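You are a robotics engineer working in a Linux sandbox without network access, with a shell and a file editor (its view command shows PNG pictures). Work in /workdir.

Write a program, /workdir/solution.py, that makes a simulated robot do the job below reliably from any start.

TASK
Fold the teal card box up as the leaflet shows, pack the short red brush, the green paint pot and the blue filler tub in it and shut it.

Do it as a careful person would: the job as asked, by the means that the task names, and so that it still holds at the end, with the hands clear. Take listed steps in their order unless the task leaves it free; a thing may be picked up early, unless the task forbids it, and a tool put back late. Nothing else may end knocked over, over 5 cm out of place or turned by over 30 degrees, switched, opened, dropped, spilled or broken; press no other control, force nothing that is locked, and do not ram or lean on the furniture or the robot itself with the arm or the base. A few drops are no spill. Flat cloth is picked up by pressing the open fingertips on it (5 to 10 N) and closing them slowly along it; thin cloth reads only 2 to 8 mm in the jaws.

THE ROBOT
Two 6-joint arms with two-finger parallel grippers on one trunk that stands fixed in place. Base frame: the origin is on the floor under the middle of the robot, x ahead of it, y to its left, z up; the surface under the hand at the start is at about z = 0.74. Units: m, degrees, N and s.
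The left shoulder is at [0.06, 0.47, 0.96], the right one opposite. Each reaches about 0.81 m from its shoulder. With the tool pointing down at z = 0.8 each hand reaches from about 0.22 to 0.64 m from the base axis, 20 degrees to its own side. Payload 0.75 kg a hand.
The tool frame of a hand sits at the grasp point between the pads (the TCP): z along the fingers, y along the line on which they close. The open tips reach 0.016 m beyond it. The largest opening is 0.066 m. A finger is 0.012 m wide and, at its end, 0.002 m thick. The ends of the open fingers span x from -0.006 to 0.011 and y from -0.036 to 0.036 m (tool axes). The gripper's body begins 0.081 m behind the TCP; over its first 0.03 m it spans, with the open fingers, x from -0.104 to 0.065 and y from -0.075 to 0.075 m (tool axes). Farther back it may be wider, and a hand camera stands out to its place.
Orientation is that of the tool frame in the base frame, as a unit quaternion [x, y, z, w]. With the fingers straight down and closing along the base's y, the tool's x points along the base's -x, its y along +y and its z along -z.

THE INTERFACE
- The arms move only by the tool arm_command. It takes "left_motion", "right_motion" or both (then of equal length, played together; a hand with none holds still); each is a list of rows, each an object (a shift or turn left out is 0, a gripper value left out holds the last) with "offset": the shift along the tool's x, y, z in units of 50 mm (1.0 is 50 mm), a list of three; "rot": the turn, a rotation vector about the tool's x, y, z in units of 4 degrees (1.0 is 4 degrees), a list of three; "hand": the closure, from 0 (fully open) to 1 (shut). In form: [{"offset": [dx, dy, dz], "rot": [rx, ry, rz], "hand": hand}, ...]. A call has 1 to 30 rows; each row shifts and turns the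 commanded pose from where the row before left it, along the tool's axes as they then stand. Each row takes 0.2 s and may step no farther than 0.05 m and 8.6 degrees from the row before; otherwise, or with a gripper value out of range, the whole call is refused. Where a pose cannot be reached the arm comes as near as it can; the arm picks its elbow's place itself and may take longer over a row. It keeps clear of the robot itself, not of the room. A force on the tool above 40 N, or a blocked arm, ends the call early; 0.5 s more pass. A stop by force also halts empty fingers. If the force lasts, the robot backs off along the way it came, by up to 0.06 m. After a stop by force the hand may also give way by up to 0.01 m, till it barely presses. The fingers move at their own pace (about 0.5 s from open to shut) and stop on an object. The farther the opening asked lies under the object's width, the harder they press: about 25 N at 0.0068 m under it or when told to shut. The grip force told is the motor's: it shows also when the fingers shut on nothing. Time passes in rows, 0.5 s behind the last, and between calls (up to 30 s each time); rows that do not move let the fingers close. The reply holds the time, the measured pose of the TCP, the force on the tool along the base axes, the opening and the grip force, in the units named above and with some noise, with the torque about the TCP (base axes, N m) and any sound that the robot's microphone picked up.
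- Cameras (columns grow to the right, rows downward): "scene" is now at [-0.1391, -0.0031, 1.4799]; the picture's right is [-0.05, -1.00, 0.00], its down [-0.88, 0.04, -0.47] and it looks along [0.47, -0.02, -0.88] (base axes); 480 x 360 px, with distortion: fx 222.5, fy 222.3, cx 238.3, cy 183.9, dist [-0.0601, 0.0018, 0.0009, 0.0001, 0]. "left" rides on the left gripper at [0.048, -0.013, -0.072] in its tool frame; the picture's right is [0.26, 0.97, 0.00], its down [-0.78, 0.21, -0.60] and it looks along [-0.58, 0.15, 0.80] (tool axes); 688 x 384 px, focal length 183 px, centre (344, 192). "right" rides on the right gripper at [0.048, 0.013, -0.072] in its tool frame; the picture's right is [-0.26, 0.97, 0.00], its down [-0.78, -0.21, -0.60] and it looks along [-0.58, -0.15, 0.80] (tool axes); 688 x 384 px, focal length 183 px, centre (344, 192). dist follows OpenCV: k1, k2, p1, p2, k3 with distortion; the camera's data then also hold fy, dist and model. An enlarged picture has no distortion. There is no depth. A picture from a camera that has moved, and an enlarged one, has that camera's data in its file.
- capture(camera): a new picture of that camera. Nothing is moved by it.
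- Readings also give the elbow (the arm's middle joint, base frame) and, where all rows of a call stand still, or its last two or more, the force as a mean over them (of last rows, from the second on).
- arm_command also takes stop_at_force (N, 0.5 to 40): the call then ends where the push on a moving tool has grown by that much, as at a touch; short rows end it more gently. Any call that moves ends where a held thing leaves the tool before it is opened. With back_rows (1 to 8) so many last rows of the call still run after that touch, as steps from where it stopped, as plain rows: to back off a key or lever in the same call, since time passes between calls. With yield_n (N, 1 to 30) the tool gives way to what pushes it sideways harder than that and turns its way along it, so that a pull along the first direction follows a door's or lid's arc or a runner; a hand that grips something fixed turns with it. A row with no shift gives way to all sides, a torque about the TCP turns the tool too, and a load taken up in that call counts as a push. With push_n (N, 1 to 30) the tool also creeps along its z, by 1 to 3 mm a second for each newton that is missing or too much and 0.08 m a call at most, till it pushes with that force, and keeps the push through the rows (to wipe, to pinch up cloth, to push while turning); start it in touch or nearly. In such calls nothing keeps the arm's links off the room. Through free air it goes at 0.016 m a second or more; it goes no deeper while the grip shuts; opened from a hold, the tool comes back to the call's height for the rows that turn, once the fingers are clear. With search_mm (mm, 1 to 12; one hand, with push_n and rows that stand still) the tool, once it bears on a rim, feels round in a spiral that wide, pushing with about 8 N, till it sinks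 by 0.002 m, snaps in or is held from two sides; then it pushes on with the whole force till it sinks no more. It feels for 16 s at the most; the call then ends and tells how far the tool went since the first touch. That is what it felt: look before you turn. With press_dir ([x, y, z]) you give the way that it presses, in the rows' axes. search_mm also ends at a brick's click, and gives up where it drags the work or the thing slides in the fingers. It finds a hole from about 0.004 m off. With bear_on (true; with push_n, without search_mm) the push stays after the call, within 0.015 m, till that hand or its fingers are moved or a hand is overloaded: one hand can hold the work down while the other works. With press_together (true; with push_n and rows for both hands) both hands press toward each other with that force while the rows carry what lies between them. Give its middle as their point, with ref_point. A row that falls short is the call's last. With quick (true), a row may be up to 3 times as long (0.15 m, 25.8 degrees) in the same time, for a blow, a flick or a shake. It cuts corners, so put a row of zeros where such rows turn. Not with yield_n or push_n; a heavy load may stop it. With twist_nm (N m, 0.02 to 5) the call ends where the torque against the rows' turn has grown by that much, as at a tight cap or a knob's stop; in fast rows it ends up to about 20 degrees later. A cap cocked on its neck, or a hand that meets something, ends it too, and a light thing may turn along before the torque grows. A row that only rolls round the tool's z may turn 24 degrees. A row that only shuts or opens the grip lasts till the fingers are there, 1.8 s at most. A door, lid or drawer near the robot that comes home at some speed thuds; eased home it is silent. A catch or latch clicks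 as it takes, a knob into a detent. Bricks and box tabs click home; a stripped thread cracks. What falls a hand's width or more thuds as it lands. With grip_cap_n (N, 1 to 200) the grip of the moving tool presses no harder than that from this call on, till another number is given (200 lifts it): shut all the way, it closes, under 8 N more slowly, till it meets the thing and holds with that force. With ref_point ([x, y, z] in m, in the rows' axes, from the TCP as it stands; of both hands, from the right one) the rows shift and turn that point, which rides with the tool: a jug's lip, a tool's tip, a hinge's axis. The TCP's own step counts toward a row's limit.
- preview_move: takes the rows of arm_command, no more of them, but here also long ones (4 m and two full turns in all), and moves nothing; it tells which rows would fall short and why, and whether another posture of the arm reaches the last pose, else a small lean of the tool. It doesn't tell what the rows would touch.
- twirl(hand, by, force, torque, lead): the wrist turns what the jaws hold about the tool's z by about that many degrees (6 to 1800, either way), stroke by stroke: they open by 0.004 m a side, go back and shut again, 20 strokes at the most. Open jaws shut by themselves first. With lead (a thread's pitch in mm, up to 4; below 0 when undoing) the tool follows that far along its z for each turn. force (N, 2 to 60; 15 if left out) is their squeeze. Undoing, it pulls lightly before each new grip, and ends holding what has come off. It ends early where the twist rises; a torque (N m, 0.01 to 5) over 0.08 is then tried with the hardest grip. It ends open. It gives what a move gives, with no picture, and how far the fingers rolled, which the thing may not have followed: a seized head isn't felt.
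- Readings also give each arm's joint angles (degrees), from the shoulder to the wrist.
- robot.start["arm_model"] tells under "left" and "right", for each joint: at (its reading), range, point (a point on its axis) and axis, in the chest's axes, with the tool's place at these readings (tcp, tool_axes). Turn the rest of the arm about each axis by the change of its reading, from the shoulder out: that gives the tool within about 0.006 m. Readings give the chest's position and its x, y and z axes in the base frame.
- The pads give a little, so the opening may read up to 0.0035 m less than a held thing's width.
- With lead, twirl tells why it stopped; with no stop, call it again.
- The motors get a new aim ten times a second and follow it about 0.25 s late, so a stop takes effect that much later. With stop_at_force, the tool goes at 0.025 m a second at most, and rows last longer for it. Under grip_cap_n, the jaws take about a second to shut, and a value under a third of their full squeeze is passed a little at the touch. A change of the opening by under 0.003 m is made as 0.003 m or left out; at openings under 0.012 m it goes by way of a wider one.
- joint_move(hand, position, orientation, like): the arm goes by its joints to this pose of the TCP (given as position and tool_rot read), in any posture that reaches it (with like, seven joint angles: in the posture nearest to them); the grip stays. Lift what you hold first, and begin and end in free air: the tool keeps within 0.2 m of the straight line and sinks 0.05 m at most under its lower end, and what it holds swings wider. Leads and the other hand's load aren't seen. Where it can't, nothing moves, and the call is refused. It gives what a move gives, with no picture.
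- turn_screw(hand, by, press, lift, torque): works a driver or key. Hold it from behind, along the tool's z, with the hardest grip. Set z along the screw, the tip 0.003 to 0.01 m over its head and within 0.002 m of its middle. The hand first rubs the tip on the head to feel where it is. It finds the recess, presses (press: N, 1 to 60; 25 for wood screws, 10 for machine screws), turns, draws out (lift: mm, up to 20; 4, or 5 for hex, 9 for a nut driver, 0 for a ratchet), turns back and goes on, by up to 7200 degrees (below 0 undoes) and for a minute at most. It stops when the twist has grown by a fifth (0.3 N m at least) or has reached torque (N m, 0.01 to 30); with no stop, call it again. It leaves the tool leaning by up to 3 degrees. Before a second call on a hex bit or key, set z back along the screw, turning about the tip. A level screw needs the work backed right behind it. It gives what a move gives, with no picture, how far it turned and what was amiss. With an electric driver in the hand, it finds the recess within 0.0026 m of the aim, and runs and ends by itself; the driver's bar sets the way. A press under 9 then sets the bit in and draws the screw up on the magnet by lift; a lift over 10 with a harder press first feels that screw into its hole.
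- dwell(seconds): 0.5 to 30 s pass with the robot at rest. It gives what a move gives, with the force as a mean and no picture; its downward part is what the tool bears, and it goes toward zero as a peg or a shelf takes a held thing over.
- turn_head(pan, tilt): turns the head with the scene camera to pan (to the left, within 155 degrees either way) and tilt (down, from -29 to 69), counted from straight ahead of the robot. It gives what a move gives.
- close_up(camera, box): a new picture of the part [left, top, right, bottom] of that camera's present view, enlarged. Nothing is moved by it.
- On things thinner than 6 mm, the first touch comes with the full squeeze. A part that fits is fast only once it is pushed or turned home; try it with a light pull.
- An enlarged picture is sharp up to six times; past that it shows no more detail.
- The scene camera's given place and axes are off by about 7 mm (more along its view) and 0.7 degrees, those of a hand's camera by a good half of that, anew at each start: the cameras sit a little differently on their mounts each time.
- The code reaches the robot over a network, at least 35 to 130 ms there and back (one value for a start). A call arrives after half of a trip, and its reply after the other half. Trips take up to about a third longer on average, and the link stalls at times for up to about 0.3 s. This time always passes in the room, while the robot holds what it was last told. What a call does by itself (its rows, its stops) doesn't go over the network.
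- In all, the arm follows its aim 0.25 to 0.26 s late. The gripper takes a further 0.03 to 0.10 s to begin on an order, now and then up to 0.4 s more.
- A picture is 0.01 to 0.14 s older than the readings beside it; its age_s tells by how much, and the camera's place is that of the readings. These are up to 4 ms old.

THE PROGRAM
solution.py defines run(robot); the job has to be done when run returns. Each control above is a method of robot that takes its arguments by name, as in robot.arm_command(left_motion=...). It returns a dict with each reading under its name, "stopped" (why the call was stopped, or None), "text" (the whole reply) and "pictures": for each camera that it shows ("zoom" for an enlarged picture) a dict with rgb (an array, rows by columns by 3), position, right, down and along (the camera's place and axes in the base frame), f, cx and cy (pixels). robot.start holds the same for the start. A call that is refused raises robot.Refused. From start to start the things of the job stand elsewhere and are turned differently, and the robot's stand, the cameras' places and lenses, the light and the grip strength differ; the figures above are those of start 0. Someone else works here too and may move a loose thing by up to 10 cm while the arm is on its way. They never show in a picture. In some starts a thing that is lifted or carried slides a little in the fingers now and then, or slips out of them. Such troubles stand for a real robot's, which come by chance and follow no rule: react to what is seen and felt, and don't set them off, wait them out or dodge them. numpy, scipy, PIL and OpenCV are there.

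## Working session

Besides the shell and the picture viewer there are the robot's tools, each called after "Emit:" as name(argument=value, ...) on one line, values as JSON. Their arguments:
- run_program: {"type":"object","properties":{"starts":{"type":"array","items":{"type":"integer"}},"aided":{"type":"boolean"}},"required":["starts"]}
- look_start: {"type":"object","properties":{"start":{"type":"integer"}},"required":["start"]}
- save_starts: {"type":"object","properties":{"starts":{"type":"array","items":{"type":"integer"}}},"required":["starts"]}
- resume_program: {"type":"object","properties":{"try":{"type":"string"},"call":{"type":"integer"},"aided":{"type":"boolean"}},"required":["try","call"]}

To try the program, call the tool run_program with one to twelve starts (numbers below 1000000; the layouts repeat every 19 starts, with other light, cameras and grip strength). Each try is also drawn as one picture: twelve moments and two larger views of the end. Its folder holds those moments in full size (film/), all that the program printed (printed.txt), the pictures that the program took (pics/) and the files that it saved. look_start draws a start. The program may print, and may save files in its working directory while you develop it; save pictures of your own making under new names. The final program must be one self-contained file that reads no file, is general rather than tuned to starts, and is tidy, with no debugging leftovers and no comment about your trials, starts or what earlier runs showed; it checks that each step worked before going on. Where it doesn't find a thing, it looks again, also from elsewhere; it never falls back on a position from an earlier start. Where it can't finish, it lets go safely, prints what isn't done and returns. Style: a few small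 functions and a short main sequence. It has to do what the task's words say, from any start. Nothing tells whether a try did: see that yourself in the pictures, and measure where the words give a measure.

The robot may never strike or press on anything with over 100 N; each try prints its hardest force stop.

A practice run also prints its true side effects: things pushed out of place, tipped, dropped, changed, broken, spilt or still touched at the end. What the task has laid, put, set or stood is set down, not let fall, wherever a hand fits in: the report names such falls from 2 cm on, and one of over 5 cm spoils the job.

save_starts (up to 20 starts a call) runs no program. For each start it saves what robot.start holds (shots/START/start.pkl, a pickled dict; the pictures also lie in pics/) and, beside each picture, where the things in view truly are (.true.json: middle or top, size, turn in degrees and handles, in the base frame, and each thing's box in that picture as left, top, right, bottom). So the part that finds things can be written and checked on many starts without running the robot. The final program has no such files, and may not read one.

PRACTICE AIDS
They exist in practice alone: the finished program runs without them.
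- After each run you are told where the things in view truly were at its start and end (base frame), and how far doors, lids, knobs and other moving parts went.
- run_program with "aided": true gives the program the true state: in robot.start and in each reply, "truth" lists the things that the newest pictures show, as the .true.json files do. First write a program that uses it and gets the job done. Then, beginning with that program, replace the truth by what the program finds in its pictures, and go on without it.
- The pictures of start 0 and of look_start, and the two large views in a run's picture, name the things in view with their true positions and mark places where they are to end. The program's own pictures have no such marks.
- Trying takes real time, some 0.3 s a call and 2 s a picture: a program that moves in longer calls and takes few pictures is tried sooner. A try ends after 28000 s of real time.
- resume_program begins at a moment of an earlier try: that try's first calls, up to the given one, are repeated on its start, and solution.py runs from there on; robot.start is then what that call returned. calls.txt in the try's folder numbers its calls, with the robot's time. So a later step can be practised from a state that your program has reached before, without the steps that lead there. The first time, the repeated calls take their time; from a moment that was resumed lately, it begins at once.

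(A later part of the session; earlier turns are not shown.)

```bash
cd /workdir && cat src/a_geo.py src/b_box.py src/d_arm.py
```

```text
from contextlib import suppress

import cv2
import numpy as np
from scipy.ndimage import map_coordinates
from scipy.optimize import least_squares
from scipy.spatial import ConvexHull
from scipy.spatial.transform import Rotation


class Trouble(Exception):
    """A move or a step did not come off."""


# ---------------------------------------------------------------- geometry (mm, degrees)

TABLE = 740.0
X, Y, Z = np.eye(3)


def cos(degrees):
    return np.cos(np.radians(degrees))


def sin(degrees):
    return np.sin(np.radians(degrees))


def unit(v):
    return np.asarray(v, float) / np.linalg.norm(v, axis=-1, keepdims=True)


def heading(v):
    return np.degrees(np.arctan2(v[1], v[0]))


def turn(axis, degrees):
    return Rotation.from_rotvec(np.asarray(axis, float) * np.radians(degrees)).as_matrix()


def rotvec(R):
    return Rotation.from_matrix(R).as_rotvec(degrees=True)


def orthonormal(R):
    U, _, V = np.linalg.svd(R)
    return U @ V


def pose(p=(0, 0, 0), R=np.eye(3)):
    T = np.eye(4)
    T[:3, :3], T[:3, 3] = R, p
    return T


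def on_table(x, y, yaw=0):
    return pose((x, y, TABLE), turn(Z, yaw))


def about(point, axis, degrees):
    R = turn(axis, degrees)
    return pose(point - R @ np.asarray(point, float), R)


def aim(p, fingers, closing):
    z = unit(fingers)
    y = unit(closing - z * (z @ closing))
    return pose(p, np.array([np.cross(y, z), y, z]).T)


def inv(T):
    return pose(-T[:3, :3].T @ T[:3, 3], T[:3, :3].T)


def apply(T, P):
    return np.asarray(P, float) @ T[:3, :3].T + T[:3, 3]


def nudge(x):
    return pose(x[:3], turn(x[3:6], 1))


def raised(T, height):
    return pose(height * Z) @ T


def difference(A, B):
    return np.r_[B[:3, 3] - A[:3, 3], rotvec(B[:3, :3] @ A[:3, :3].T)]


def distance(A, B):
    return np.linalg.norm(B[:3, 3] - A[:3, 3])


def between(A, B, t):
    d = difference(A, B) * t
    return pose(A[:3, 3] + d[:3], turn(d[3:], 1) @ A[:3, :3])


def line(A, B, step, swing=6):
    n = int(max(distance(A, B) / step, np.linalg.norm(difference(A, B)[3:]) / swing)) + 1
    return [between(A, B, (i + 1) / n) for i in range(n)]


def keyed(*keys):
    """Rows of numbers running evenly from key to key; each key but the first begins with its count of rows."""
    rows = [np.array(keys[0], float)]
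    for count, *key in keys[1:]:
        rows += list(np.linspace(rows[-1], key, count + 1)[1:])
    return rows


# ---------------------------------------------------------------- the box

CARD = 2.8
FAR, NEAR = 'far', 'near'


def panels():
    """Each panel's parent, a point on its crease, the way it extends from there, and its outline in the flat blank."""
    def mirrored(half):
        return half + [(-u, v) for u, v in half[::-1]]

    table = {
        'base': (None, None, None, mirrored([(86.5, 86.5), (86.5, -86.5)])),
        'front wall': ('base', (0, 86.5), (0, 1), mirrored([(88, 131.8), (88, 86.5)])),
        'wall top': ('front wall', (0, 131.8), (0, 1), mirrored([(84, 138.5), (84, 131.8)])),
        'inner wall': ('wall top', (0, 138.5), (0, 1), mirrored(
            [(29.5, 183.5), (31, 186.5), (63.5, 186.5), (65, 183.5), (81.3, 183.5), (84, 138.5)])),
        'back wall': ('base', (0, -86.5), (0, -1), mirrored([(86, -86.5), (86, -131.4)])),
        'lid': ('back wall', (0, -131.4), (0, -1), mirrored([(82.2, -131.4), (82.2, -295)])),
        'flap': ('lid', (0, -295), (0, -1), mirrored([(77, -295), (65.2, -331.5)]))}
    for where, s in (FAR, 1), (NEAR, -1):
        for name, parent, (u, v), (du, dv), outline in [
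                ('side', 'base', (86.5, 0), (1, 0), [(86.5, 85), (131.7, 85), (131.7, -84.5), (86.5, -84.5)]),
                ('front ear', f'{where} side', (86.5, 83.3), (0, 1),
                 [(89.5, 144), (120, 144), (130, 124), (130, 83.3), (89.5, 83.3)]),
                ('back ear', f'{where} side', (86.5, -83), (0, -1),
                 [(89.5, -83), (130, -83), (130, -117), (120, -136), (89.5, -136)]),
                ('wing', 'lid', (81.9, -213), (1, 0),
                 [(81.9, -138), (95, -143.5), (105, -156), (118.6, -179), (118.6, -274), (81.9, -288)])]:
            table[f'{where} {name}'] = parent, (s * u, v), (s * du, dv), [(s * a, b) for a, b in outline][::s]
    return table


PANELS = panels()
SLOTS = [[(30, 83.3), (30, 79), (65.5, 79), (65.5, 83.3)][::-1], [(-30, 83.3), (-30, 79), (-65.5, 79), (-65.5, 83.3)]]


def rim(outline, hole=False):
    """Points along an outline of the flat blank, each with the direction that leads off the card."""
    corners, points = np.array(outline, float), []
    sense = np.sign(cv2.contourArea(corners.astype(np.float32), True)) * (-1 if hole else 1)
    for a, b in zip(corners, np.roll(corners, -1, 0)):
        t = unit(b - a)
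        points += [[*(a + t * s), 0, sense * t[1], -sense * t[0], 0] for s in np.arange(3, np.linalg.norm(b - a) - 2.9, 3)]
    return np.array(points)


RIMS = {name: rim(panel[3]) for name, panel in PANELS.items()}
RIMS['base'] = np.vstack([rim(slot, True) for slot in SLOTS])
HULLS = {name: ConvexHull(panel[3]).equations for name, panel in PANELS.items()}


def family(name):
    return [name] + [member for child, panel in PANELS.items() if panel[0] == name for member in family(child)]


def extent(name):
    """How far a panel reaches from its crease."""
    _, point, way, outline = PANELS[name]
    return ((np.array(outline) - point) @ way).max()


class Box:
    """Where the box stands and how far each crease is bent."""

    def __init__(self, T):
        self.T, self.angle = T, dict.fromkeys(list(PANELS)[1:], 0.0)

    def is_at(self, T, reach, swing):
        return distance(self.T, T) < reach and abs(difference(self.T, T)[5]) < swing

    @staticmethod
    def flat_crease(name):
        _, point, way, _ = PANELS[name]
        return pose((*point, CARD / 2), np.array([[*way, 0], [-way[1], way[0], 0], Z]).T)

    def crease(self, name):
        """Frame on the crease: x toward the unbent panel, z to the inside of the box."""
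        return self.panel(PANELS[name][0]) @ self.flat_crease(name)

    def panel(self, name):
        if name == 'base':
            return self.T
        return self.crease(name) @ pose(R=turn(-Y, self.angle[name])) @ inv(self.flat_crease(name))

    def face(self, name, eye):
        """The frame of that face of a panel which is turned to the eye."""
        T = self.panel(name)
        return T @ pose(CARD * (apply(inv(T), eye)[2] > 0) * Z)

    def outlines(self, eye):
        return [apply(self.face(name, eye), [(u, v, 0) for u, v in panel[3]]) for name, panel in PANELS.items()]

    def covers(self, eye, P, own):
        """Whether a panel other than a point's own lies between the eye and the point."""
        hit = np.zeros(len(P), bool)
        for name, hull in HULLS.items():
            back = inv(self.panel(name))
            start, ends = apply(back, eye) - CARD / 2 * Z, apply(back, P) - CARD / 2 * Z
            share = start[2] / (start[2] - ends[:, 2] + 1e-9)
            through = (start + share[:, None] * (ends - start))[:, :2]
            hit |= (own != name) & (share > 0) & (share < 1) & ((through @ hull[:, :2].T + hull[:, 2]).max(1) < 0)
        return hit

    def edges(self, eye, names=tuple(PANELS), cut=False):
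        """Visible points where the teal faces end, or on the brown cut, with the ways off the card and along it."""
        parts, own = [], []
        for name in names:
            T, points = self.panel(name) @ pose(CARD / 2 * Z) if cut else self.face(name, eye), RIMS[name]
            parts.append([apply(T, points[:, :3]), points[:, 3:] @ T[:3, :3].T, np.cross(points[:, 3:], Z) @ T[:3, :3].T])
            own += [name] * len(points)
        edges = np.concatenate(parts, 1)
        return edges[:, ~self.covers(eye, edges[0], np.array(own))]

# ---------------------------------------------------------------- arms

TIP = pose((2.5, 0, 16))
DOWN = aim((0, 0, 0), -Z, Y)
JOINTS = [0, 1, 3, 4, 5, 6]
STIFFNESS = np.array([1.35, 4.7, 3.5, 0.55, 2.1, 0.4])


class Step:
    """A pose of the fingertips, the opening, the force exerted at a point of the hand, and a twist (N mm)."""

    def __init__(self, T, gap=None, force=(0, 0, 0), at=(0, 0, 0), twist=(0, 0, 0)):
        self.T, self.gap = T, gap
        self.force, self.at, self.twist = np.array([force, at, twist], float)


class Arm:
    """An arm with a model of its soft joints and of how far their readings are off."""

    def __init__(self, robot, name):
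        self.robot, self.name, self.side = robot, name, 1 if name == 'left' else -1
        model, chest = robot.start['arm_model'][name], np.array(robot.start['chest position'])
        self.at, self.range = np.array(model['at'])[JOINTS], np.array(model['range'])[JOINTS]
        self.points, self.axes = (np.array(model['point'])[JOINTS] + chest) * 1000, unit(np.array(model['axis'])[JOINTS])
        self.home = pose((model['tcp'] + chest) * 1000, orthonormal(np.array(model['tool_axes']).T)) @ TIP
        self.error, self.lead, self.views, self.clicks = np.zeros(12), np.zeros(6), [], 0
        self.read(robot.start)
        self.aimed = self.q
        self.lose_command()
        self.mount, self.mount_found = inv(self.told) @ Picture(robot.start['pictures'][name]).T, False

    def chain(self, q):
        T, points, axes = np.eye(4), [], []
        for point, axis, angle in zip(self.points, self.axes, q - self.at):
            points.append(apply(T, point))
            axes.append(T[:3, :3] @ axis)
            T = T @ about(point, axis, angle)
        return T @ self.home, np.array(points), np.array(axes)

    def solve(self, T, q):
        for _ in range(40):
            F, points, axes = self.chain(q)
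            e = difference(F, T) * [1, 1, 1, 3, 3, 3]
            if np.linalg.norm(e) < 0.02:
                break
            J = np.vstack([np.cross(axes, F[:3, 3] - points).T * np.pi / 180, 3 * axes.T])
            step = np.linalg.solve(J.T @ J + 1e-3 * np.eye(6), J.T @ e)
            q = np.clip(q + step / max(1, abs(step).max() / 20), *self.range.T)
        return q, np.linalg.norm(e)

    def base(self, error):
        return about(np.array([350.0, 0, TABLE]), np.r_[error[9:11], 0], 1) @ pose(error[6:9])

    def true_pose(self, q, error=None):
        error = self.error if error is None else error
        return self.base(error) @ self.chain(q + error[:6])[0]

    def joints_for(self, T, q):
        q, miss = self.solve(inv(self.base(self.error)) @ T, q + self.error[:6])
        if miss > 1:
            raise Trouble(f'the {self.name} hand cannot reach {T[:3, 3].round()}')
        return q - self.error[:6]

    def posture(self, T):
        """Joints for a pose, with the elbow up and the wrist bent down."""
        swing = -self.side * heading(T[:3, 3] - 216 * T[:3, 2] - self.points[0])
        roll = (swing + self.side * (heading(T[:3, 1]) - 90) + 180) % 360 - 180
        return self.joints_for(T, np.array([swing, 15, 85, 0, 75, roll]))

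    def overreach(self, T):
        """How much farther from the shoulder than is good a pose puts the wrist."""
        return max(0, np.linalg.norm(T[:3, 3] - 216 * T[:3, 2] - self.points[1]) - 580)

    def read(self, reply):
        def get(key):
            return np.array(reply[f'{self.name}_{key}'])
        self.told = pose(get('position') * 1000, Rotation.from_quat(get('tool_rot')).as_matrix()) @ TIP
        self.q = self.solve(self.told, get('joint angles')[JOINTS])[0]
        self.gap, self.grip = get('finger_gap') * 1000, get('grip_force')
        self.clicks += str(reply.get('heard')).count('click')

    def lose_command(self):
        """Estimate the commanded pose, which a stop leaves unknown."""
        self.command, self.adrift = self.chain(self.q - 0.85 * self.slack(self.q)[0])[0], True

    @property
    def T(self):
        return self.true_pose(self.q)

    @property
    def goal(self):
        return self.true_pose(self.aimed)

    def slack(self, q):
        """How far each joint sags under the arm's weight, and how far it trails for friction."""
        F, p, axes = self.chain(q)
        hand = F[:3, 3] - 130 * F[:3, 2]

        def lever(j, point):
            return np.cross(point - p[j], -Z) @ axes[j] / 100
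        shoulder = 0.8 * lever(1, (p[1] + p[2]) / 2) + 0.8 * lever(1, (p[2] + p[4]) / 2) + lever(1, hand)
        sag = np.array([0, 0.07 + 0.137 * shoulder, 0.4, 0.6 * lever(3, hand), 0.06 + 0.43 * lever(4, hand), 0])
        return sag, np.array([0.33, 0.2 + 0.06 * abs(shoulder), 0.48, 0.25, 0.2, 0.35])

    def command_for(self, step):
        """The pose to ask for, so that the soft joints come to the step's pose and exert its force."""
        q = self.joints_for(step.T, self.aimed)
        self.lead, self.aimed = np.clip(self.lead + (q - self.aimed) * 12, -1, 1), q
        sag, play = self.slack(q)
        F, points, axes = self.chain(q)
        torque = (np.cross(axes, apply(F, step.at) - points) @ step.force + axes @ step.twist) / 1000
        return self.chain(np.clip(q - sag + play * self.lead + torque / STIFFNESS, *self.range.T))[0]

    def rows_to(self, command, gap, count):
        start, rows = self.command @ inv(TIP), []
        poses = [between(start, command @ inv(TIP), i / count) for i in range(count + 1)]
        for A, B in zip(poses, poses[1:]):
            shift = inv(A) @ B
            rows.append({'offset': list(shift[:3, 3] / 50), 'rot': list(rotvec(shift[:3, :3]) / 4)})
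            if gap is not None:
                rows[-1]['hand'] = float(np.clip(1 - gap / 66, 0, 1))
        self.command = command
        return rows

    def follow(self, steps):
        play({self: steps})

    def go(self, *poses, gap=None, step=25):
        poses = [self.goal, *poses]
        self.follow([Step(T, gap) for A, B in zip(poses, poses[1:]) for T in line(A, B, step)])

    def route(self, T, gap=None, height=75):
        """Up to a height over the table, across by the joints, and down to the pose."""
        def lifted(P):
            return raised(P, max(0, TABLE + height - P[2, 3]))
        up, over = lifted(self.goal), lifted(T)
        start, end = self.joints_for(up, self.aimed), self.posture(over)
        count = int(max(abs(end - start).max() / 7, distance(up, over) / 35)) + 2
        across = [lifted(self.true_pose(q)) for q in np.linspace(start, end, count)[1:]]
        return [Step(P) for P in line(self.goal, up, 20)] + [Step(P, gap) for P in across + line(over, T, 20)]

    def travel(self, T, gap=None, height=75):
        self.follow(self.route(T, gap, height))

    def way_out(self):
        """Stop pressing, open a little, and back out along the fingers."""
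        return [Step(self.goal, max(self.gap, 30))] * 3 + [Step(self.goal @ pose(-h * Z)) for h in (4, 12, 25, 45)]

    def withdraw(self):
        self.follow(self.way_out())

    def jump(self, T):
        """Go to a pose by the joints, after which the commanded pose is known again."""
        q = self.posture(T)
        tcp = self.chain(q)[0] @ inv(TIP)
        self.read(self.robot.joint_move(hand=self.name, position=list(tcp[:3, 3] / 1000), like=list(np.insert(q, 2, 0)),
                                        orientation=list(Rotation.from_matrix(tcp[:3, :3]).as_quat())))
        self.aimed, self.command, self.adrift = q, tcp @ TIP, False

    def picture(self):
        pic = Picture(self.robot.capture(camera=self.name)['pictures'][self.name])
        pic.T = self.T @ self.mount
        return pic

    def find_mount(self):
        """Correct the hand camera's place by the corners of the fingertips, seen against the card."""
        pic = Picture(self.robot.close_up(camera=self.name, box=[244, 110, 444, 222])['pictures']['zoom'])
        dark = np.all([image < share * np.median(image[:, 280:400]) for image, share in ((pic.teal, 0.55), (pic.rgb[..., 1], 0.85))], 0)
        labels = cv2.connectedComponents(cv2.morphologyEx(dark.astype(np.uint8), cv2.MORPH_OPEN, np.ones((3, 3))))[1]
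        corners, found = np.array([[x, y * self.gap / 2, 0] for y in (-1, 1) for x in (5, -5)]), []
        for sign in -1, 1:
            column, row = pic.pixel(np.array([0, sign * (self.gap / 2 + 2), -14]), self.mount).astype(int).clip(30)
            patch = labels[row - 30:row + 30, column - 30:column + 30]
            if not patch.any():
                return
            points = np.argwhere(labels == np.bincount(patch[patch > 0]).argmax())[:, ::-1]
            for across, down in ((1, -0.7), (1, 0.28)) if sign != self.side else ((0.5, -0.8), (1, -0.15)):
                reach = points @ unit([-sign * across, down])
                found.append(points[reach > reach.max() - 0.7].mean(0))
        fit = least_squares(lambda x: (pic.pixel(corners, pose(x) @ self.mount) - found).ravel(), np.zeros(3), loss='soft_l1')
        print(self.name, 'mount', fit.x.round(1), fit.fun.round(1))  #dev
        if abs(fit.fun).max() < 7 and np.linalg.norm(fit.x) < 14:
            self.mount, self.mount_found = pose(fit.x) @ self.mount, True

    def calibrate(self, blank):
        """Learn where the hand truly is from its camera's view of the flat blank."""
        pic = self.picture()
        fit = locate_camera(pic, pic.T, blank, (30, 20, 12, 8, 5, 3, 2, 2))
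        if fit:
            spread = np.linalg.inv(fit[1]) * 6 + np.diag([0.4, 0.4, 0.4, 0.15, 0.15, 0.15]) ** 2
            self.views.append((self.q, fit[0], np.linalg.cholesky(np.linalg.inv(spread)).T))
            before = difference(self.T, fit[0] @ inv(self.mount))  #dev
            self.refit()
            print(self.name, 'view', fit[2], before.round(1), difference(self.T, fit[0] @ inv(self.mount)).round(1))  #dev
        else: print(self.name, 'view FAILED')  #dev

    def refit(self):
        prior = np.array([1.5, 1, 1, 2.5, 2.5, 2.5, 10, 10, 10, 0.5, 0.5, 1])

        def miss(error):
            out = [error / prior]
            for q, camera, weight in self.views:
                D = inv(self.true_pose(q, error) @ self.mount) @ camera
                out.append(weight @ np.r_[D[:3, 3], rotvec(D[:3, :3])])
            return np.concatenate(out)
        self.error = least_squares(miss, self.error, loss='soft_l1', f_scale=2).x


def play(paths):
    """Take one arm or both through their steps, in time with each other."""
    arms, before, length = list(paths), [arm.aimed for arm in paths], max(map(len, paths.values()), default=0)
    try:
        todo = [[(arm.command_for(step), step.gap) for arm, step in zip(arms, steps)]
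                for steps in zip(*(path + path[-1:] * (length - len(path)) for path in paths.values()))]
    except Trouble:
        for arm, q in zip(arms, before):
            arm.aimed = q
        raise
    while todo:
        rows, done = [], []
        for i, targets in enumerate(todo):
            count = max(len(line(arm.command @ inv(TIP), T @ inv(TIP), 48, 8.4)) for arm, (T, _) in zip(arms, targets))
            if rows and len(rows) + count > 30:
                break
            rows += zip(*(arm.rows_to(T, gap, count) for arm, (T, gap) in zip(arms, targets)))
            done += [i + 1] * count
        reply = arms[0].robot.arm_command(**{f'{arm.name}_motion': list(part) for arm, part in zip(arms, zip(*rows))})
        stop = reply['stopped'] or 'out of reach' * ('out of reach' in reply['text'])
        for arm in arms:
            arm.read(reply)
            if stop:
                arm.lose_command()
        if stop and 'left the tool' not in stop:
            for arm in arms:
                arm.aimed = arm.q
            raise Trouble(f'a move fell short: {stop}')
        todo = todo[done[int(stop.split()[3]) - 1] - 1 if stop else done[-1]:]
```

```bash
cd /workdir && cat src/e_look.py src/c_vis.py; ./mk 7 050_start0 6
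```

```text
# ---------------------------------------------------------------- the workplace

class Workplace:
    """The two arms, and what the cameras have shown of the table, the box and the things."""

    def __init__(self, robot):
        self.robot, self.L, self.R = robot, Arm(robot, 'left'), Arm(robot, 'right')
        self.box, self.things, self.correction = Box(on_table(400, -100)), things(), np.eye(4)
        self.wide = self.near = self.left = None

    def clear_hands(self):
        rest = {arm: pose((300, arm.side * 420, TABLE + 190)) @ DOWN for arm in (self.L, self.R)}
        away = [arm for arm in rest if distance(arm.goal, rest[arm]) > 30]
        with suppress(Trouble):
            play({arm: arm.way_out() for arm in away if arm.goal[2, 3] < TABLE + 45 or self.box.angle['lid'] > 20})
        with suppress(Trouble):
            play({arm: arm.route(rest[arm], height=120) for arm in away})
        if self.L.adrift or self.R.adrift:
            for arm in rest:
                arm.jump(rest[arm])

    def ensure(self, what, act, done, tries=5):
        """Do a step, take the hands away and check it; try again if it didn't come off."""
        for _ in range(tries):
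            try:
                act()
            except (Trouble, self.robot.Refused) as trouble:
                print(f'{what}: {trouble}')
            self.clear_hands()
            if done():
                return
        raise Trouble(what)

    def view(self, points, margin):
        """An enlarged picture of the part of the scene that holds the points."""
        p = self.wide.pixel(points)
        middle, half = (p.max(0) + p.min(0)) / 2, max((np.ptp(p, axis=0) + 2 * margin) / [8, 6]) * np.array([4, 3])
        corners = np.clip([middle - half, middle + half], 0, self.wide.teal.shape[::-1])
        reply = self.robot.close_up(camera='scene', box=[int(c) for c in corners.ravel()])
        return Picture(reply['pictures']['zoom'], self.correction)

    def survey(self):
        for pan, tilt in (0, 58), (-25, 58), (25, 58), (0, 42):
            self.robot.turn_head(pan=pan, tilt=tilt)
            self.wide = Picture(self.robot.capture(camera='scene')['pictures']['scene'], self.correction)
            if locate_box(self.wide, self.box, 300, 180):
                return
        raise Trouble('finding the box')

    def look(self, reach=120):
        """See where the box is now, within a reach of where it should be."""
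        for margin in 12, 40, 12:
            before, pic = self.box.T, self.view(np.vstack(self.box.outlines(self.wide.T[:3, 3])), margin)
            if locate_box(pic, self.box, reach, reach // 4) and distance(before, self.box.T) < 40:
                self.seen(before)  #dev
                return pic
        raise Trouble('seeing the box')

    def inspect(self, *names):
        """Find the box with the hands clear and measure some creases; returns the first one's angle."""
        try:
            pic = self.look()
        except Trouble:
            self.survey()
            pic = self.look()
        for name in names:
            measure(pic, self.box, name, range(-51 if 'ear' in name.split() else 0, 130, 3))
        locate_box(pic, self.box, 12, 3)
        for name in names:
            measure(pic, self.box, name, self.box.angle[name] + np.arange(-6, 7), 0)
        self.measured(names)  #dev
        return self.box.angle[names[0]]

    def find(self, *wanted):
        """Look for things with the head's camera and, if need be, with the left hand's from several places."""
        pic = self.view([(self.near + x, y, TABLE) for x in (0, 400) for y in (-130, self.left)], 8)
        for thing in wanted:
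            T = thing.find(pic, (self.near + 100, 170), 300)
            for y in 300, 150, 0:
                if T is None:
                    self.L.travel(pose((self.near + 80, y, TABLE + 200)) @ DOWN, 66, height=200)
                    T = thing.find(self.L.picture(), (self.near + 100, 170), 300)
            self.clear_hands()
            if T is None:
                raise Trouble(f'finding the {thing.name}')
            thing.T = T
            self.found(thing)  #dev

    def get_bearings(self):
        """Find the box and the table's edges, and level the head's camera by the flat blank."""
        self.clear_hands()
        self.survey()
        pic = self.look()
        fit = locate_camera(pic, pic.T, self.box, (5, 3, 2, 2))
        if fit:
            self.correction = inv(pic.T) @ fit[0]
            self.wide.T = self.wide.T @ self.correction
        self.near, self.left = table_edges(self.wide)
        print('correction', difference(np.eye(4), self.correction), 'edges', self.near, self.left)  #dev

    def calibrate(self, views):
        """Hold each hand over the flat blank in several postures."""
        for arm in self.R, self.L:
            for u, v, z, lean, nod, yaw in views:
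                T = pose(apply(self.box.T, (u, arm.side * v, z)), turn((-arm.side * lean, -nod, 0), 1) @ turn(Z, yaw)) @ DOWN
                while arm.overreach(T):
                    T = pose(10 * unit(arm.points[1] - T[:3, 3]) * [1, 1, 0]) @ T
                arm.travel(T, 66, height=90)
                self.look()
                if not arm.mount_found:
                    arm.find_mount()
                arm.calibrate(self.box)
            print(arm.name, 'error', arm.error)  #dev
            self.clear_hands()


# ---------------------------------------------------------------- pictures

def tint(rgb):
    teal = rgb[..., 1:].mean(-1) - rgb[..., 0]
    return teal / (teal + 2 * rgb[..., 0] + 20)


class Picture:
    def __init__(self, data, correction=np.eye(4)):
        axes = orthonormal(np.array([data['right'], data['down'], data['along']]).T)
        self.T = pose(np.array(data['position']) * 1000, axes) @ correction
        self.f = np.array([data['f'], data.get('fy', data['f'])])
        self.c = np.array([data['cx'], data['cy']]) - 0.5
        self.k = data.get('dist', [0, 0])
        self.rgb = cv2.GaussianBlur(data['rgb'].astype(np.float32), (0, 0), 0.8)
        self.teal = self.rgb[..., 1:].mean(-1) - self.rgb[..., 0]
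        self.tint = tint(self.rgb)

    def pixel(self, P, T=None):
        P = apply(inv(self.T if T is None else T), P)
        x = P[..., :2] / np.maximum(P[..., 2:], 1)
        r = np.minimum((x ** 2).sum(-1, keepdims=True), 3)
        return x * (1 + self.k[0] * r + self.k[1] * r * r) * self.f + self.c

    def inside(self, p, margin=4):
        h, w = self.teal.shape
        return (p[..., 0] > margin) & (p[..., 0] < w - 1 - margin) & (p[..., 1] > margin) & (p[..., 1] < h - 1 - margin)

    def across(self, edges, T=None):
        """Pixels of edge points, and the unit steps in the picture that lead off the card."""
        P, off, along = edges
        p = self.pixel(P, T)
        t = unit(self.pixel(P + along, T) - p + 1e-9)
        n = np.stack([-t[:, 1], t[:, 0]], 1)
        return p, n * np.sign(((self.pixel(P + off, T) - p) * n).sum(1))[:, None]


def sample(image, p):
    return map_coordinates(image, [p[..., 1], p[..., 0]], order=1, mode='nearest')


def teal_ends(pic, T, edges, reach):
    """For each edge point, the place within reach (pixels) where the teal ends most sharply."""
    p, n = pic.across(edges, T)
    s = np.arange(-reach - 2, reach + 2.1, 0.5)
    path = p[:, None] + s[:, None] * n[:, None]
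    teal, hue = sample(pic.teal, path), sample(pic.tint, path)
    drop = (teal[:, :-4] - teal[:, 4:]) * (hue[:, :-4] > 0.16)
    i, k = np.arange(len(p)), drop.argmax(1).clip(1, len(s) - 6)
    a, b, c = drop[i, k - 1], drop[i, k], drop[i, k + 1]
    off = s[k + 2] + 0.25 * (a - c) / np.minimum(a - 2 * b + c, -1e-6)
    ok = pic.inside(p) & (apply(inv(T), edges[0])[:, 2] > 30) & (abs(off) < reach + 0.5)
    ok &= (b > 8) & (hue[i, k] - hue[i, k + 4] > 0.08)
    if reach > 5:
        ok &= sample(pic.tint, p + (off + 5)[:, None] * n) < 0.1
    return ok, p + off[:, None] * n, n


def fit_edges(pic, camera, count, edges, reaches):
    """The numbers x for which camera(x) sees the edges where the picture has them, their information, and the hits."""
    x = np.zeros(count)
    for reach in reaches:
        ok, found, n = teal_ends(pic, camera(x), edges, reach)
        if ok.sum() < 25:
            return None

        def miss(x):
            return ((pic.pixel(edges[0, ok], camera(x)) - found[ok]) * n[ok]).sum(1)
        for _ in range(4):
            r = miss(x)
            J = np.stack([(miss(x + e * 0.01) - r) / 0.01 for e in np.eye(count)], 1)
            w = 1 / (1 + (r / (reach / 5 + 0.1)) ** 2)
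            information = J.T @ (J * w[:, None])
            x = x - np.linalg.solve(information + np.eye(count) * reach * 0.01, J.T @ (w * r))
    return x, information, abs(r) < 1


def locate_camera(pic, T, blank, reaches):
    """The camera's pose and its information matrix from a view of the flat blank, starting at a guess T."""
    edges = blank.edges(T[:3, 3])
    edges = edges[:, ~blank.covers(T[:3, 3], edges[0] + 3 * edges[1] - 2 * Z, '') | (abs(apply(inv(blank.T), edges[0])[:, 1] - 81) < 3)]
    fit = fit_edges(pic, lambda x: T @ nudge(x), 6, edges, reaches)
    return (T @ nudge(fit[0]), fit[1], fit[2].sum()) if fit and fit[2].mean() > 0.75 else None


def plan(pic, centre, half, height=0, step=3):
    """A picture laid onto a level plane: the points of a square grid, and their colours."""
    ticks = np.arange(-(half // step), half // step + 1) * step
    points = np.stack(np.broadcast_arrays(centre[0] + ticks[:, None], centre[1] + ticks, TABLE + height), -1)
    return points, cv2.remap(pic.rgb, pic.pixel(points).astype(np.float32), None, cv2.INTER_LINEAR)


def bare(rgb):
    """Where the light wood of the table shows."""
    light = 3 * rgb[..., 1] - 2 * rgb[..., 2]
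    return (light > 0.7 * np.percentile(light[rgb[..., 1] > 0], 85)) & (tint(rgb) < 0.1)


def card_or_table(rgb):
    """1 for card, -1 for table, and next to nothing for what may hide either."""
    return np.clip((tint(rgb) - 0.1) / 0.1, -0.1, 1) - 0.9 * bare(rgb).astype(np.float32)


def fill(shape, polygons):
    mask = np.zeros(shape, np.float32)
    for polygon in polygons:
        cv2.fillPoly(mask, [np.round(polygon * 16).astype(np.int32)], 1, shift=4)
    return mask


def search_box(pic, box, reach, turns):
    """The pose within reach and turns of the expected one at which the box's silhouette covers the most card."""
    step, half, eye, expected = 4, 380, pic.T[:3, 3], box.T
    points, rgb = plan(pic, expected[:3, 3], half + reach, 0, step)
    evidence, middle, best = card_or_table(rgb), points[half // step:-(half // step), half // step:-(half // step)], None
    for degrees in turns:
        box.T = expected @ pose(R=turn(Z, degrees))
        shadows = [eye + (P - eye) * (TABLE - eye[2]) / (P[:, 2:] - eye[2]) for P in box.outlines(eye)]
        template = fill((2 * half // step + 1,) * 2, [(P - expected[:3, 3] + half)[:, 1::-1] / step for P in shadows])
        scores = cv2.matchTemplate(evidence, template, cv2.TM_CCORR) / template.sum()
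        if best is None or scores.max() > best[0]:
            best = scores.max(), pose(middle.reshape(-1, 3)[scores.argmax()], box.T[:3, :3])
    box.T = expected
    return best[1]


def refine_box(pic, box, guess):
    """How many edge points agree with the picture, and at which pose near a guess they do."""
    def moved(x):
        return guess @ nudge([x[0], x[1], 0, 0, 0, x[2]])
    expected, box.T = box.T, guess
    edges, box.T = box.edges(pic.T[:3, 3]), expected
    fit = fit_edges(pic, lambda x: guess @ inv(moved(x)) @ pic.T, 3, edges, (7, 5, 3, 2, 2))
    return (fit[2].sum(), moved(fit[0])) if fit else (0, guess)


def locate_box(pic, box, reach, swing):
    """Put the box where the picture shows it, within a reach and swing of where it was; False if it doesn't show."""
    coarse = search_box(pic, box, reach, range(-swing, swing + 1, 3))
    near, *far = (refine_box(pic, box, guess) for guess in [box.T] + [coarse @ pose(v * Y) for v in (0, -6, 6)])
    hits, T = max([near] + [fit for fit in far if 0.95 * fit[0] > near[0]], key=lambda fit: fit[0])
    if hits >= 60:
        box.T = T
    return hits >= 60


def measure(pic, box, name, angles, margin=15):
    """Set a crease to the angle at which silhouette and cut edges fit best, if that beats the expected one by a margin."""
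    eye, evidence = pic.T[:3, 3], card_or_table(pic.rgb)
    lines = np.clip(cv2.morphologyEx(pic.tint, cv2.MORPH_BLACKHAT, np.ones((7, 7))) / 0.15 - 0.25, -0.25, 1)
    scale = (pic.f[0] / np.linalg.norm(box.T[:3, 3] - eye)) ** 2
    angles, scores = [box.angle[name], *angles], []
    for box.angle[name] in angles:
        P, off, _ = box.edges(eye, family(name), cut=True)
        facing = np.clip((unit(eye - P) * off).sum(1), 0, 1)
        covered = (evidence * fill(evidence.shape, [pic.pixel(P) for P in box.outlines(eye)])).sum() / scale
        scores.append(covered + 16 * facing @ sample(lines, pic.pixel(P)))
    scores[0] += margin
    box.angle[name] = angles[np.argmax(scores)]


def table_edges(pic):
    """How near to the robot and how far to its left the table is seen to reach."""
    points, rgb = plan(pic, (400, 280), 220)
    x, y, wood = points[:, 0, 0], points[0, :, 1], bare(rgb) | (tint(rgb) > 0.2)
    near = x[np.argmax(wood[:, y < 260].mean(1) > 0.5)] + 8
    return near, y[wood[(x > near) & (x < near + 200)].mean(0) > 0.4].max() - 5


# ---------------------------------------------------------------- the things to pack

class Thing:
    """One of the things to pack: its size, the colour that marks it and its place in the box."""

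    def __init__(self, name, length, width, height, place, colour):
        self.name, self.length, self.width, self.height, self.place, self.colour = name, length, width, height, place, colour
        self.long, self.opening, self.T, self.set_down = length > width, min(width + 22, 66), None, False

    def hold(self, nod):
        """The pose of the fingertips that hold it, in its own frame."""
        return pose((12 if self.long else 16) * Z, turn(-Y, nod)) @ DOWN @ pose(8 * Z)

    def spine(self, T):
        """Points whose circles of the thing's width make up its outline."""
        return apply(T, np.outer(np.linspace(-0.5, 0.5, 7) * (self.length - self.width), X))[:, :2]

    def low_parts(self, T, nod=0):
        """Where the open fingers come down beside it and, with a hand that leans far, the hand's camera."""
        return apply(T, [(x, s * (self.opening / 2 + 3), 0) for s in (-1, 1) for x in (0, -90 * (nod > 30))])[:, None, :2]

    def find(self, pic, around, half):
        """Where in a square the thing stands, judged by its coloured lid or handle; None if that isn't seen."""
        step, long = 1.5, self.long
        points, rgb = plan(pic, around, half, self.height - 5, step)
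        member = np.clip(self.colour(*np.moveaxis(np.log(rgb + 8), -1, 0)), 0, 1)
        _, labels, stats, _ = cv2.connectedComponentsWithStats(
            cv2.morphologyEx((member > 0.5).astype(np.uint8), cv2.MORPH_OPEN, np.ones((5, 5))))
        wanted, found = np.array([19, 60] if long else [self.width] * 2), []
        for label in 1 + np.flatnonzero(stats[1:, cv2.CC_STAT_AREA] * step ** 2 > 500):
            P = points[labels == label]
            spread, axes = np.linalg.eigh(np.cov(P[:, :2].T))
            misfit = abs(np.log(np.sqrt(spread * (12 if long else 16)) / wanted)).max()
            found.append((misfit - member[labels == label].mean() / 3, P.mean(0), heading(axes[:, 1]) * long))
        if not found or min(f[0] for f in found) > 0.15:
            return None
        _, middle, yaw = min(found, key=lambda f: f[0])
        if not long:
            return on_table(*middle[:2])
        ways = [on_table(*middle[:2], yaw + flip) for flip in (0, 180)]
        return max(ways, key=lambda T: self.ferrule(pic, T)) @ pose(27 * X)

    @staticmethod
    def ferrule(pic, T):
        """How clearly a grey strip beyond the handle's end stands out from what lies on both its sides."""
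        blueness = np.log((pic.rgb[..., 2] + 8) / (pic.rgb[..., 0] + 8))
        middle, *sides = (sample(blueness, pic.pixel(apply(T, [(x, y, 11) for x in range(38, 54, 2)]))) for y in (0, -24, 24))
        return abs(middle - sides).min(0) @ (abs(middle) < 0.4)


def things():
    return [Thing('red brush', 119, 24, 17, (0, -42), lambda r, g, b: (r - np.maximum(g, b)) / 0.4 - 2 * abs(g - b)),
            Thing('blue tub', 50, 50, 28, (36, 16), lambda r, g, b: np.minimum(b - g - 0.12, g - r) / 0.25),
            Thing('green pot', 42, 42, 34, (-36, 16),
                  lambda r, g, b: np.min([g - r - 0.04, 0.52 - (g - r), 2 * (g - b) + 0.1], 0) / 0.2)]


050_start0 call 197
```

Emit:
resume_program(try="050_start0", call=197, aided=true)

```text
start 0: the program ran to its end; ended at 447 s after 21 calls; force stops 0; side effects: none; picture: runs/051_start0/film.png
truly, at the start (base frame, m): teal card box middle [0.324, -0.05, 0.741], turned -160.0 degrees; short red brush middle [0.38, 0.311, 0.748], turned -38.0 degrees; teal card box inside top [0.325, -0.051, 0.743], turned -160.0 degrees; green paint pot middle [0.413, 0.16, 0.757], turned 0.0 degrees; blue filler tub middle [0.491, 0.271, 0.754], turned 42.0 degrees; teal card box left front ear middle [0.388, 0.093, 0.742], turned to -0.0 degrees (shut 90.0, open 0.0); teal card box inner wall middle [0.269, 0.101, 0.742], turned to -0.0 degrees (shut 90.0, open 0.0); teal card box wall top middle [0.278, 0.077, 0.742], turned to -0.0 degrees (shut 90.0, open 0.0); teal card box right side middle [0.222, -0.087, 0.741], turned to 0.0 degrees (shut 90.0, open 0.0); leaflet middle [0.644, 0.089, 0.873], turned -90.0 degrees; teal card box front wall middle [0.287, 0.053, 0.742], turned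 to 0.0 degrees (shut 90.0, open 0.0); teal card box back wall middle [0.362, -0.152, 0.741], turned to 0.0 degrees (shut 90.0, open 0.0); teal card box right front ear middle [0.183, 0.018, 0.742], turned to 0.0 degrees (shut 90.0, open 0.0); teal card box right back ear middle [0.259, -0.189, 0.741], turned to 0.0 degrees (shut 90.0, open 0.0); teal card box left side middle [0.427, -0.012, 0.741], turned to 0.0 degrees (shut 90.0, open 0.0); teal card box left back ear middle [0.464, -0.114, 0.742], turned to 0.0 degrees (shut 90.0, open 0.0)
truly, at the end (base frame, m): teal card box middle [0.346, -0.031, 0.741], turned 174.0 degrees; short red brush middle [0.38, 0.311, 0.748], turned -38.0 degrees; teal card box inside top [0.346, -0.032, 0.743], turned 174.0 degrees; green paint pot middle [0.272, 0.259, 0.757], turned 1.0 degrees; blue filler tub middle [0.491, 0.271, 0.754], turned 42.0 degrees; teal card box lid flap middle [0.315, -0.342, 0.742], turned to 0.5 degrees (shut 90.0, open 0.0); teal card box lid middle [0.325, -0.243, 0.741], turned to 0.0 degrees (shut 90.0, open 0.0); teal card box right lid wing middle [0.226, -0.236, 0.742], turned to 0.2 degrees (shut 90.0, open 0.0); teal card box left lid wing middle [0.424, -0.256, 0.742], turned to 0.3 degrees (shut 90.0, open 0.0); teal card box right back ear middle [0.245, -0.129, 0.764], turned to -6.8 degrees (shut 90.0, open 0.0); teal card box back wall middle [0.336, -0.139, 0.741], turned to -0.0 degrees (shut 90.0, open 0.0); teal card box left back ear middle [0.427, -0.148, 0.764], turned to -8.4 degrees (shut 90.0, open 0.0); leaflet middle [0.626, -0.38, 0.873], turned 90.0 degrees; teal card box wall top middle [0.358, 0.083, 0.781], turned to 33.5 degrees (shut 90.0, open 0.0); teal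 card box inner wall middle [0.356, 0.064, 0.793], turned to 69.3 degrees (shut 90.0, open 0.0); teal card box front wall middle [0.356, 0.069, 0.759], turned to 52.1 degrees (shut 90.0, open 0.0)
truly, parts that move: teal card box left front ear turns from 90 (shut) to 0 (open) degrees: -0 at the start, -21.8 to 146 on the way, 85.8 at the end; teal card box inner wall turns from 90 (shut) to 0 (open) degrees: -0 at the start, -0 to 123.6 on the way, 69.3 at the end; teal card box wall top turns from 90 (shut) to 0 (open) degrees: -0 at the start, -0 to 60 on the way, 33.5 at the end; teal card box right side turns from 90 (shut) to 0 (open) degrees: 0 at the start, 0 to 142.8 on the way, 84.6 at the end; teal card box front wall turns from 90 (shut) to 0 (open) degrees: 0 at the start, 0 to 92.1 on the way, 52.1 at the end; teal card box back wall turns from 90 (shut) to 0 (open) degrees: 0 at the start, -0.3 to 0.7 on the way, -0 at the end; teal card box right front ear turns from 90 (shut) to 0 (open) degrees: 0 at the start, -18.9 to 146.5 on the way, 86.4 at the end; teal card box right back ear turns from 90 (shut) to 0 (open) degrees: 0 at the start, -18.9 to 0.3 on the way, -6.8 at the end
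```

```bash
cd /workdir && ./o 051 | grep -v "view\|error\|mount"; cat v; cat o
```

```text
== 7 rolling the front wall over the ears t 0
[199] look err [ 3.4 -0.4 -0.6] moved [-1.   0.2  0.2]
[201] look err [ 3.4 -0.6 -0.6] moved [ 0.1 -0.3 -0. ]
[202] . pinned box [346.1 -30.9  -0.1] [ 0.  -0.  -5.5]  | gap 40.0 err [-0.9  1.   1.4] F [ -1.  -2. -11.]
[204] . upright box [346.1 -30.9  -0. ] [-0.   0.  -5.4] T=4 I=3 fS=78 nS=84 | gap 59.6 err [-1.1 -0.8  1.1] F [ 0. -2.  0.]
[205] . roll 45.0 box [346.  -30.9  -0.1] [-0.1  0.  -5.4] F=92 T=31 I=13 fS=78 fF=99 nS=84 nF=110 | gap 52.7 err [-2.4  0.  -1.4] F [-1. -2. -4.]
[206] . roll 90.0 box [346.  -31.   -0.2] [-0.1  0.1 -5.4] F=92 T=43 I=48 fS=82 fF=100 nS=84 nF=107 | gap 44.3 err [-1.7  1.2 -0.9] F [-2.  2. -0.]
[207] . roll 135.0 box [346.  -31.   -0.1] [-0.   0.  -5.4] F=91 T=39 I=92 fS=84 fF=93 nS=84 nF=93 | gap 32.8 err [-1.   0.6  3.7] F [-1.  1. -1.]
[208] . roll 152.0 box [346.  -31.   -0.1] [-0.1  0.  -5.4] F=91 T=41 I=102 fS=85 fF=92 nS=85 nF=92 | gap 28.1 err [-0.4 -1.5  5.5] F [-2.  3.  2.]
[209] . roll 170.0 box [345.9 -31.1  -0.1] [-0.1  0.1 -5.4] F=91 T=42 I=110 fS=86 fF=91 nS=86 nF=91 | gap 21.8 err [-0.7 -3.5  9.6] F [ 0. -0. -6.]
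[210] . squeezed box [346.1 -31.2  -0. ] [-0.1  0.  -5.5] F=91 T=50 I=124 fS=87 nS=87 | gap 9.7 err [-0.2 -0.1 11.7] F [ 3. -4. -9.]
[211] . rocked -12 box [346.1 -31.3  -0.1] [-0.1 -0.  -5.5] F=91 T=60 I=120 | gap 8.3 err [0.1 0.8 8.5] F [  5.  -6. -18.]
[212] . rocked -16 box [346.2 -31.4  -0.1] [-0.1  0.  -5.6] F=91 T=60 I=119 | gap 8.3 err [0.1 0.8 4.9] F [  3.  -4. -15.]
[213] . rocked -20 box [346.2 -31.5  -0.1] [-0.1  0.  -5.6] T=60 I=120 | gap 8.1 err [-0.3  0.8  1.7] F [-0.  0. -7.]
[214] . rocked -20 box [346.1 -31.5  -0.1] [-0.1 -0.  -5.6] T=60 I=119 | gap 8.3 err [-0.6  0.8 -2.2] F [-2.  1. -5.]
[215] . out box [345.9 -31.5   0. ] [ 0.   0.  -5.5] F=52 T=34 I=69 fS=85 fF=86 nS=85 nF=86 | gap 66.1 err [-1.5  0.5 -0.1] F [-0. -0.  1.]
[218] measured F=46(52) at [349.4 -25. ] -6.0
Traceback (most recent call last):
  File "solution.py", line 1484, in run
    try: work(d); print('ALL DONE',d.state())
         ~~~~^^^
  File "solution.py", line 1374, in work
    job.fold_front()
    ~~~~~~~~~~~~~~^^
  File "solution.py", line 1324, in fold_front
    self.ensure('rolling the front wall over the ears', roll, lambda: self.inspect('front wall') >= 82, 1)
    ~~~~~~~~~~~^^^^^^^^^^^^^^^^^^^^^^^^^^^^^^^^^^^^^^^^^^^^^^^^^^^^^^^^^^^^^^^^^^^^^^^^^^^^^^^^^^^^^^^^^^^
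  File "solution.py", line 1451, in ensure
    try: Job.ensure(s,what,act,done,min(tries,TRIES))
         ~~~~~~~~~~^^^^^^^^^^^^^^^^^^^^^^^^^^^^^^^^^^
  File "solution.py", line 722, in ensure
    raise Trouble(what)
<run_path>.Trouble: rolling the front wall over the ears

end t 447.4 calls 218
#!/usr/bin/env python3
# v run cols scale callnumbers/tags...
import sys,glob,os,pickle,cv2,numpy as np
def pictures(run):
    st,log=pickle.load(open(run+'/log.pkl','rb'))
    fs=sorted([f for f in glob.glob(run+'/pics/*.png') if not os.path.basename(f).startswith('000')],key=lambda f:int(os.path.basename(f).split('_')[0]))
    ls=[l for l in log if l[1] in('capture','close_up')]
    return list(zip(ls,fs[len(fs)-len(ls):]))
def find(r): return sorted(glob.glob('runs/*'))[-1] if r=='last' else sorted(glob.glob(f'runs/{r}*'))[-1]
if __name__=='__main__':
    run=find(sys.argv[1]); cols,scale=int(sys.argv[2]),float(sys.argv[3]); sel=sys.argv[4:]; T=[]
    for (n,f,k,d),fn in pictures(run):
        cam='z' if f=='close_up' else k['camera'][0]
        if any(s in(str(n),d['tag'],d['tag']+':'+cam,cam,'all') for s in sel):
            i=cv2.imread(fn); i=cv2.resize(i,None,fx=scale,fy=scale,interpolation=cv2.INTER_AREA)
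            for c,w in((0,3),((0,255,255),1)): cv2.putText(i,f"{n} {d['tag']}",(4,16),0,.5,c,w)
            T.append(i)
    h,w=max(i.shape[0] for i in T),max(i.shape[1] for i in T); T=[np.pad(i,((0,h-i.shape[0]),(0,w-i.shape[1]),(0,0))) for i in T]
    while len(T)%cols: T.append(T[0]*0)
    cv2.imwrite('pics/m.png',np.vstack([np.hstack(T[i:i+cols]) for i in range(0,len(T),cols)])); print(run,len(T))
#!/bin/bash
cat $(ls -d runs/${1}* | tail -1)/out.txt | sed -E 's/ (F|fS|fF|nS|nF|fB|nB)=(89|90|88)\??//g; s/ T=8[01]\?? I=(98|99|100)\??//' | cut -c1-190
```

```bash
cd /workdir && grep -n "def roll" -A42 old/src_043/*.py | cut -d- -f3- | cut -c1-170 | head -70; cat sub.py
```

```text
old/src_043/f_ops.py:185:    def roll_front(self, holder, arm):
        """Stand the front wall up and roll its inner wall over the ears, one finger leading and one backing the wall."""
        fork = Fork(self.box.crease('front wall'), -X, finger=-1)

        def behind(r, angle, gap, force):
            R = turn(-Y, angle)
            (x, _, z), (fx, _, fz) = R @ (r, 0, -CARD / 2 - 2), R @ Z * force
            return fork.at(x, z, 20, gap, fx, fz)

old/src_043/f_ops.py:194:        def rolled(bend, lean, force):
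            R = turn(-Y, 90 + bend)
            x, _, z = 45.3 * Z + turn(-Y, min(bend / 2, 70)) @ Z * 6.7 + R @ (36, 0, -CARD / 2 - 2 * max(cos(bend), 0))
            gap = (2 - x) / cos(lean) if bend >= 90 else 60 - bend * 0.2
            fx, _, fz = R @ Z * force
            return fork.at(x, z, lean, gap, fx * (bend < 90), fz)
        arm.go(raised(arm.goal, 30), fork.at(88, 115, 20, 30).T, fork.at(88, 56, 20, 30).T, gap=30)
        holder.against(arm, [behind(*key) for key in keyed((92, 38, 30, 0), (4, 88, 55, 40, 0.5), (7, 88, 90, 60, 2.5))])
        self.rep('upright', arm)  #dev
        self.snap('upright')  #dev
        holder.against(arm, [rolled(*key) for key in keyed((0, 20, 4), (7, 45, 20, 6), (7, 90, 20, 5), (7, 135, 6, 5))[1:]])
        self.rep('roll 135', arm, *FRONT)  #dev

        def closing(x, z, lean, down=0, shut=False):
            gap = (1.6 - x) * cos(lean) - (47 - z) * sin(lean)
            step = fork.at(x, z, lean, gap, 0, -down)
            step.gap = 0 if shut else gap
            return step
        holder.against(arm, [closing(*key) for key in keyed((-35, 17, 6, 5), (5, -29, 6, -11, 6), (2, -27, 6, -11, 6))[1:]])
        self.rep('low', arm, *FRONT)  #dev
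        holder.against(arm, [closing(*key) for key in keyed((-27, 6, -11, 6), (4, -17, 6, -7, 4), (4, -7, 6, 2, 4))[1:]]
                       + [closing(-7, 6, 2, 4, True)] * 3)
        self.rep('squeezed', arm, *FRONT)  #dev
        for _ in range(3):
            if arm.gap > 9.5:
                arm.follow([closing(-7, 6, 4, 4, True)] * 8)
                self.rep('squeezed', arm, *FRONT)  #dev
        for a, b in ((0, -5), (-5, -10), (-10, -15), (-15, -20), (-20, 0)):
            arm.follow([closing(-7, 6, lean, 12, True) for lean in np.linspace(a, b, 4)])
            self.rep(f'lean {b}', arm, *FRONT)  #dev
        self.box.angle.update({'front wall': 90, 'wall top': 90, 'inner wall': 90})

    def astride(self, arm, wall, lid, reach, u, down=0, squeeze=0):
        """One fingertip on the lid, u from its middle, and the other lower down beside the wing on that side."""
        out, tilt = -arm.side, (-4 if arm.side > 0 else np.interp(wall + lid, (90, 155), (50, 38)))
        top = self.box.T @ pose((0, -86.5, CARD / 2), turn(X, 180 - wall)) @ pose(45 * Y, turn(X, -lid))
        slant, lean = turn(X, wall + lid + tilt - 180), turn(Y, out * 22)
        R = lean @ slant if arm.side > 0 else slant @ lean
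        hand = pose((out * u, reach, CARD / 2 + 5 * abs(slant[1, 2])), R) @ aim(0, -Z, X) @ pose(out * 33 * Y)
        return Step(top @ hand, 66, top[:3, :3] @ (-out * squeeze, 0, -down), out * 33 * Y * np.sign(squeeze - 0.1))

    def shut(self, holder):
        L, R = self.L, self.R
def sub(p,*pairs):
    p='/workdir/src/'+p+'.py'; s=open(p).read()
    for a,b in pairs:
        assert s.count(a)==1,(s.count(a),a); s=s.replace(a,b)
    open(p,'w').write(s)
def cut(p,a,b,new):
    p='/workdir/src/'+p+'.py'; s=open(p).read(); assert s.count(a)==1,a; i=s.index(a); j=s.index(b,i); open(p,'w').write(s[:i]+new+s[j:])
```

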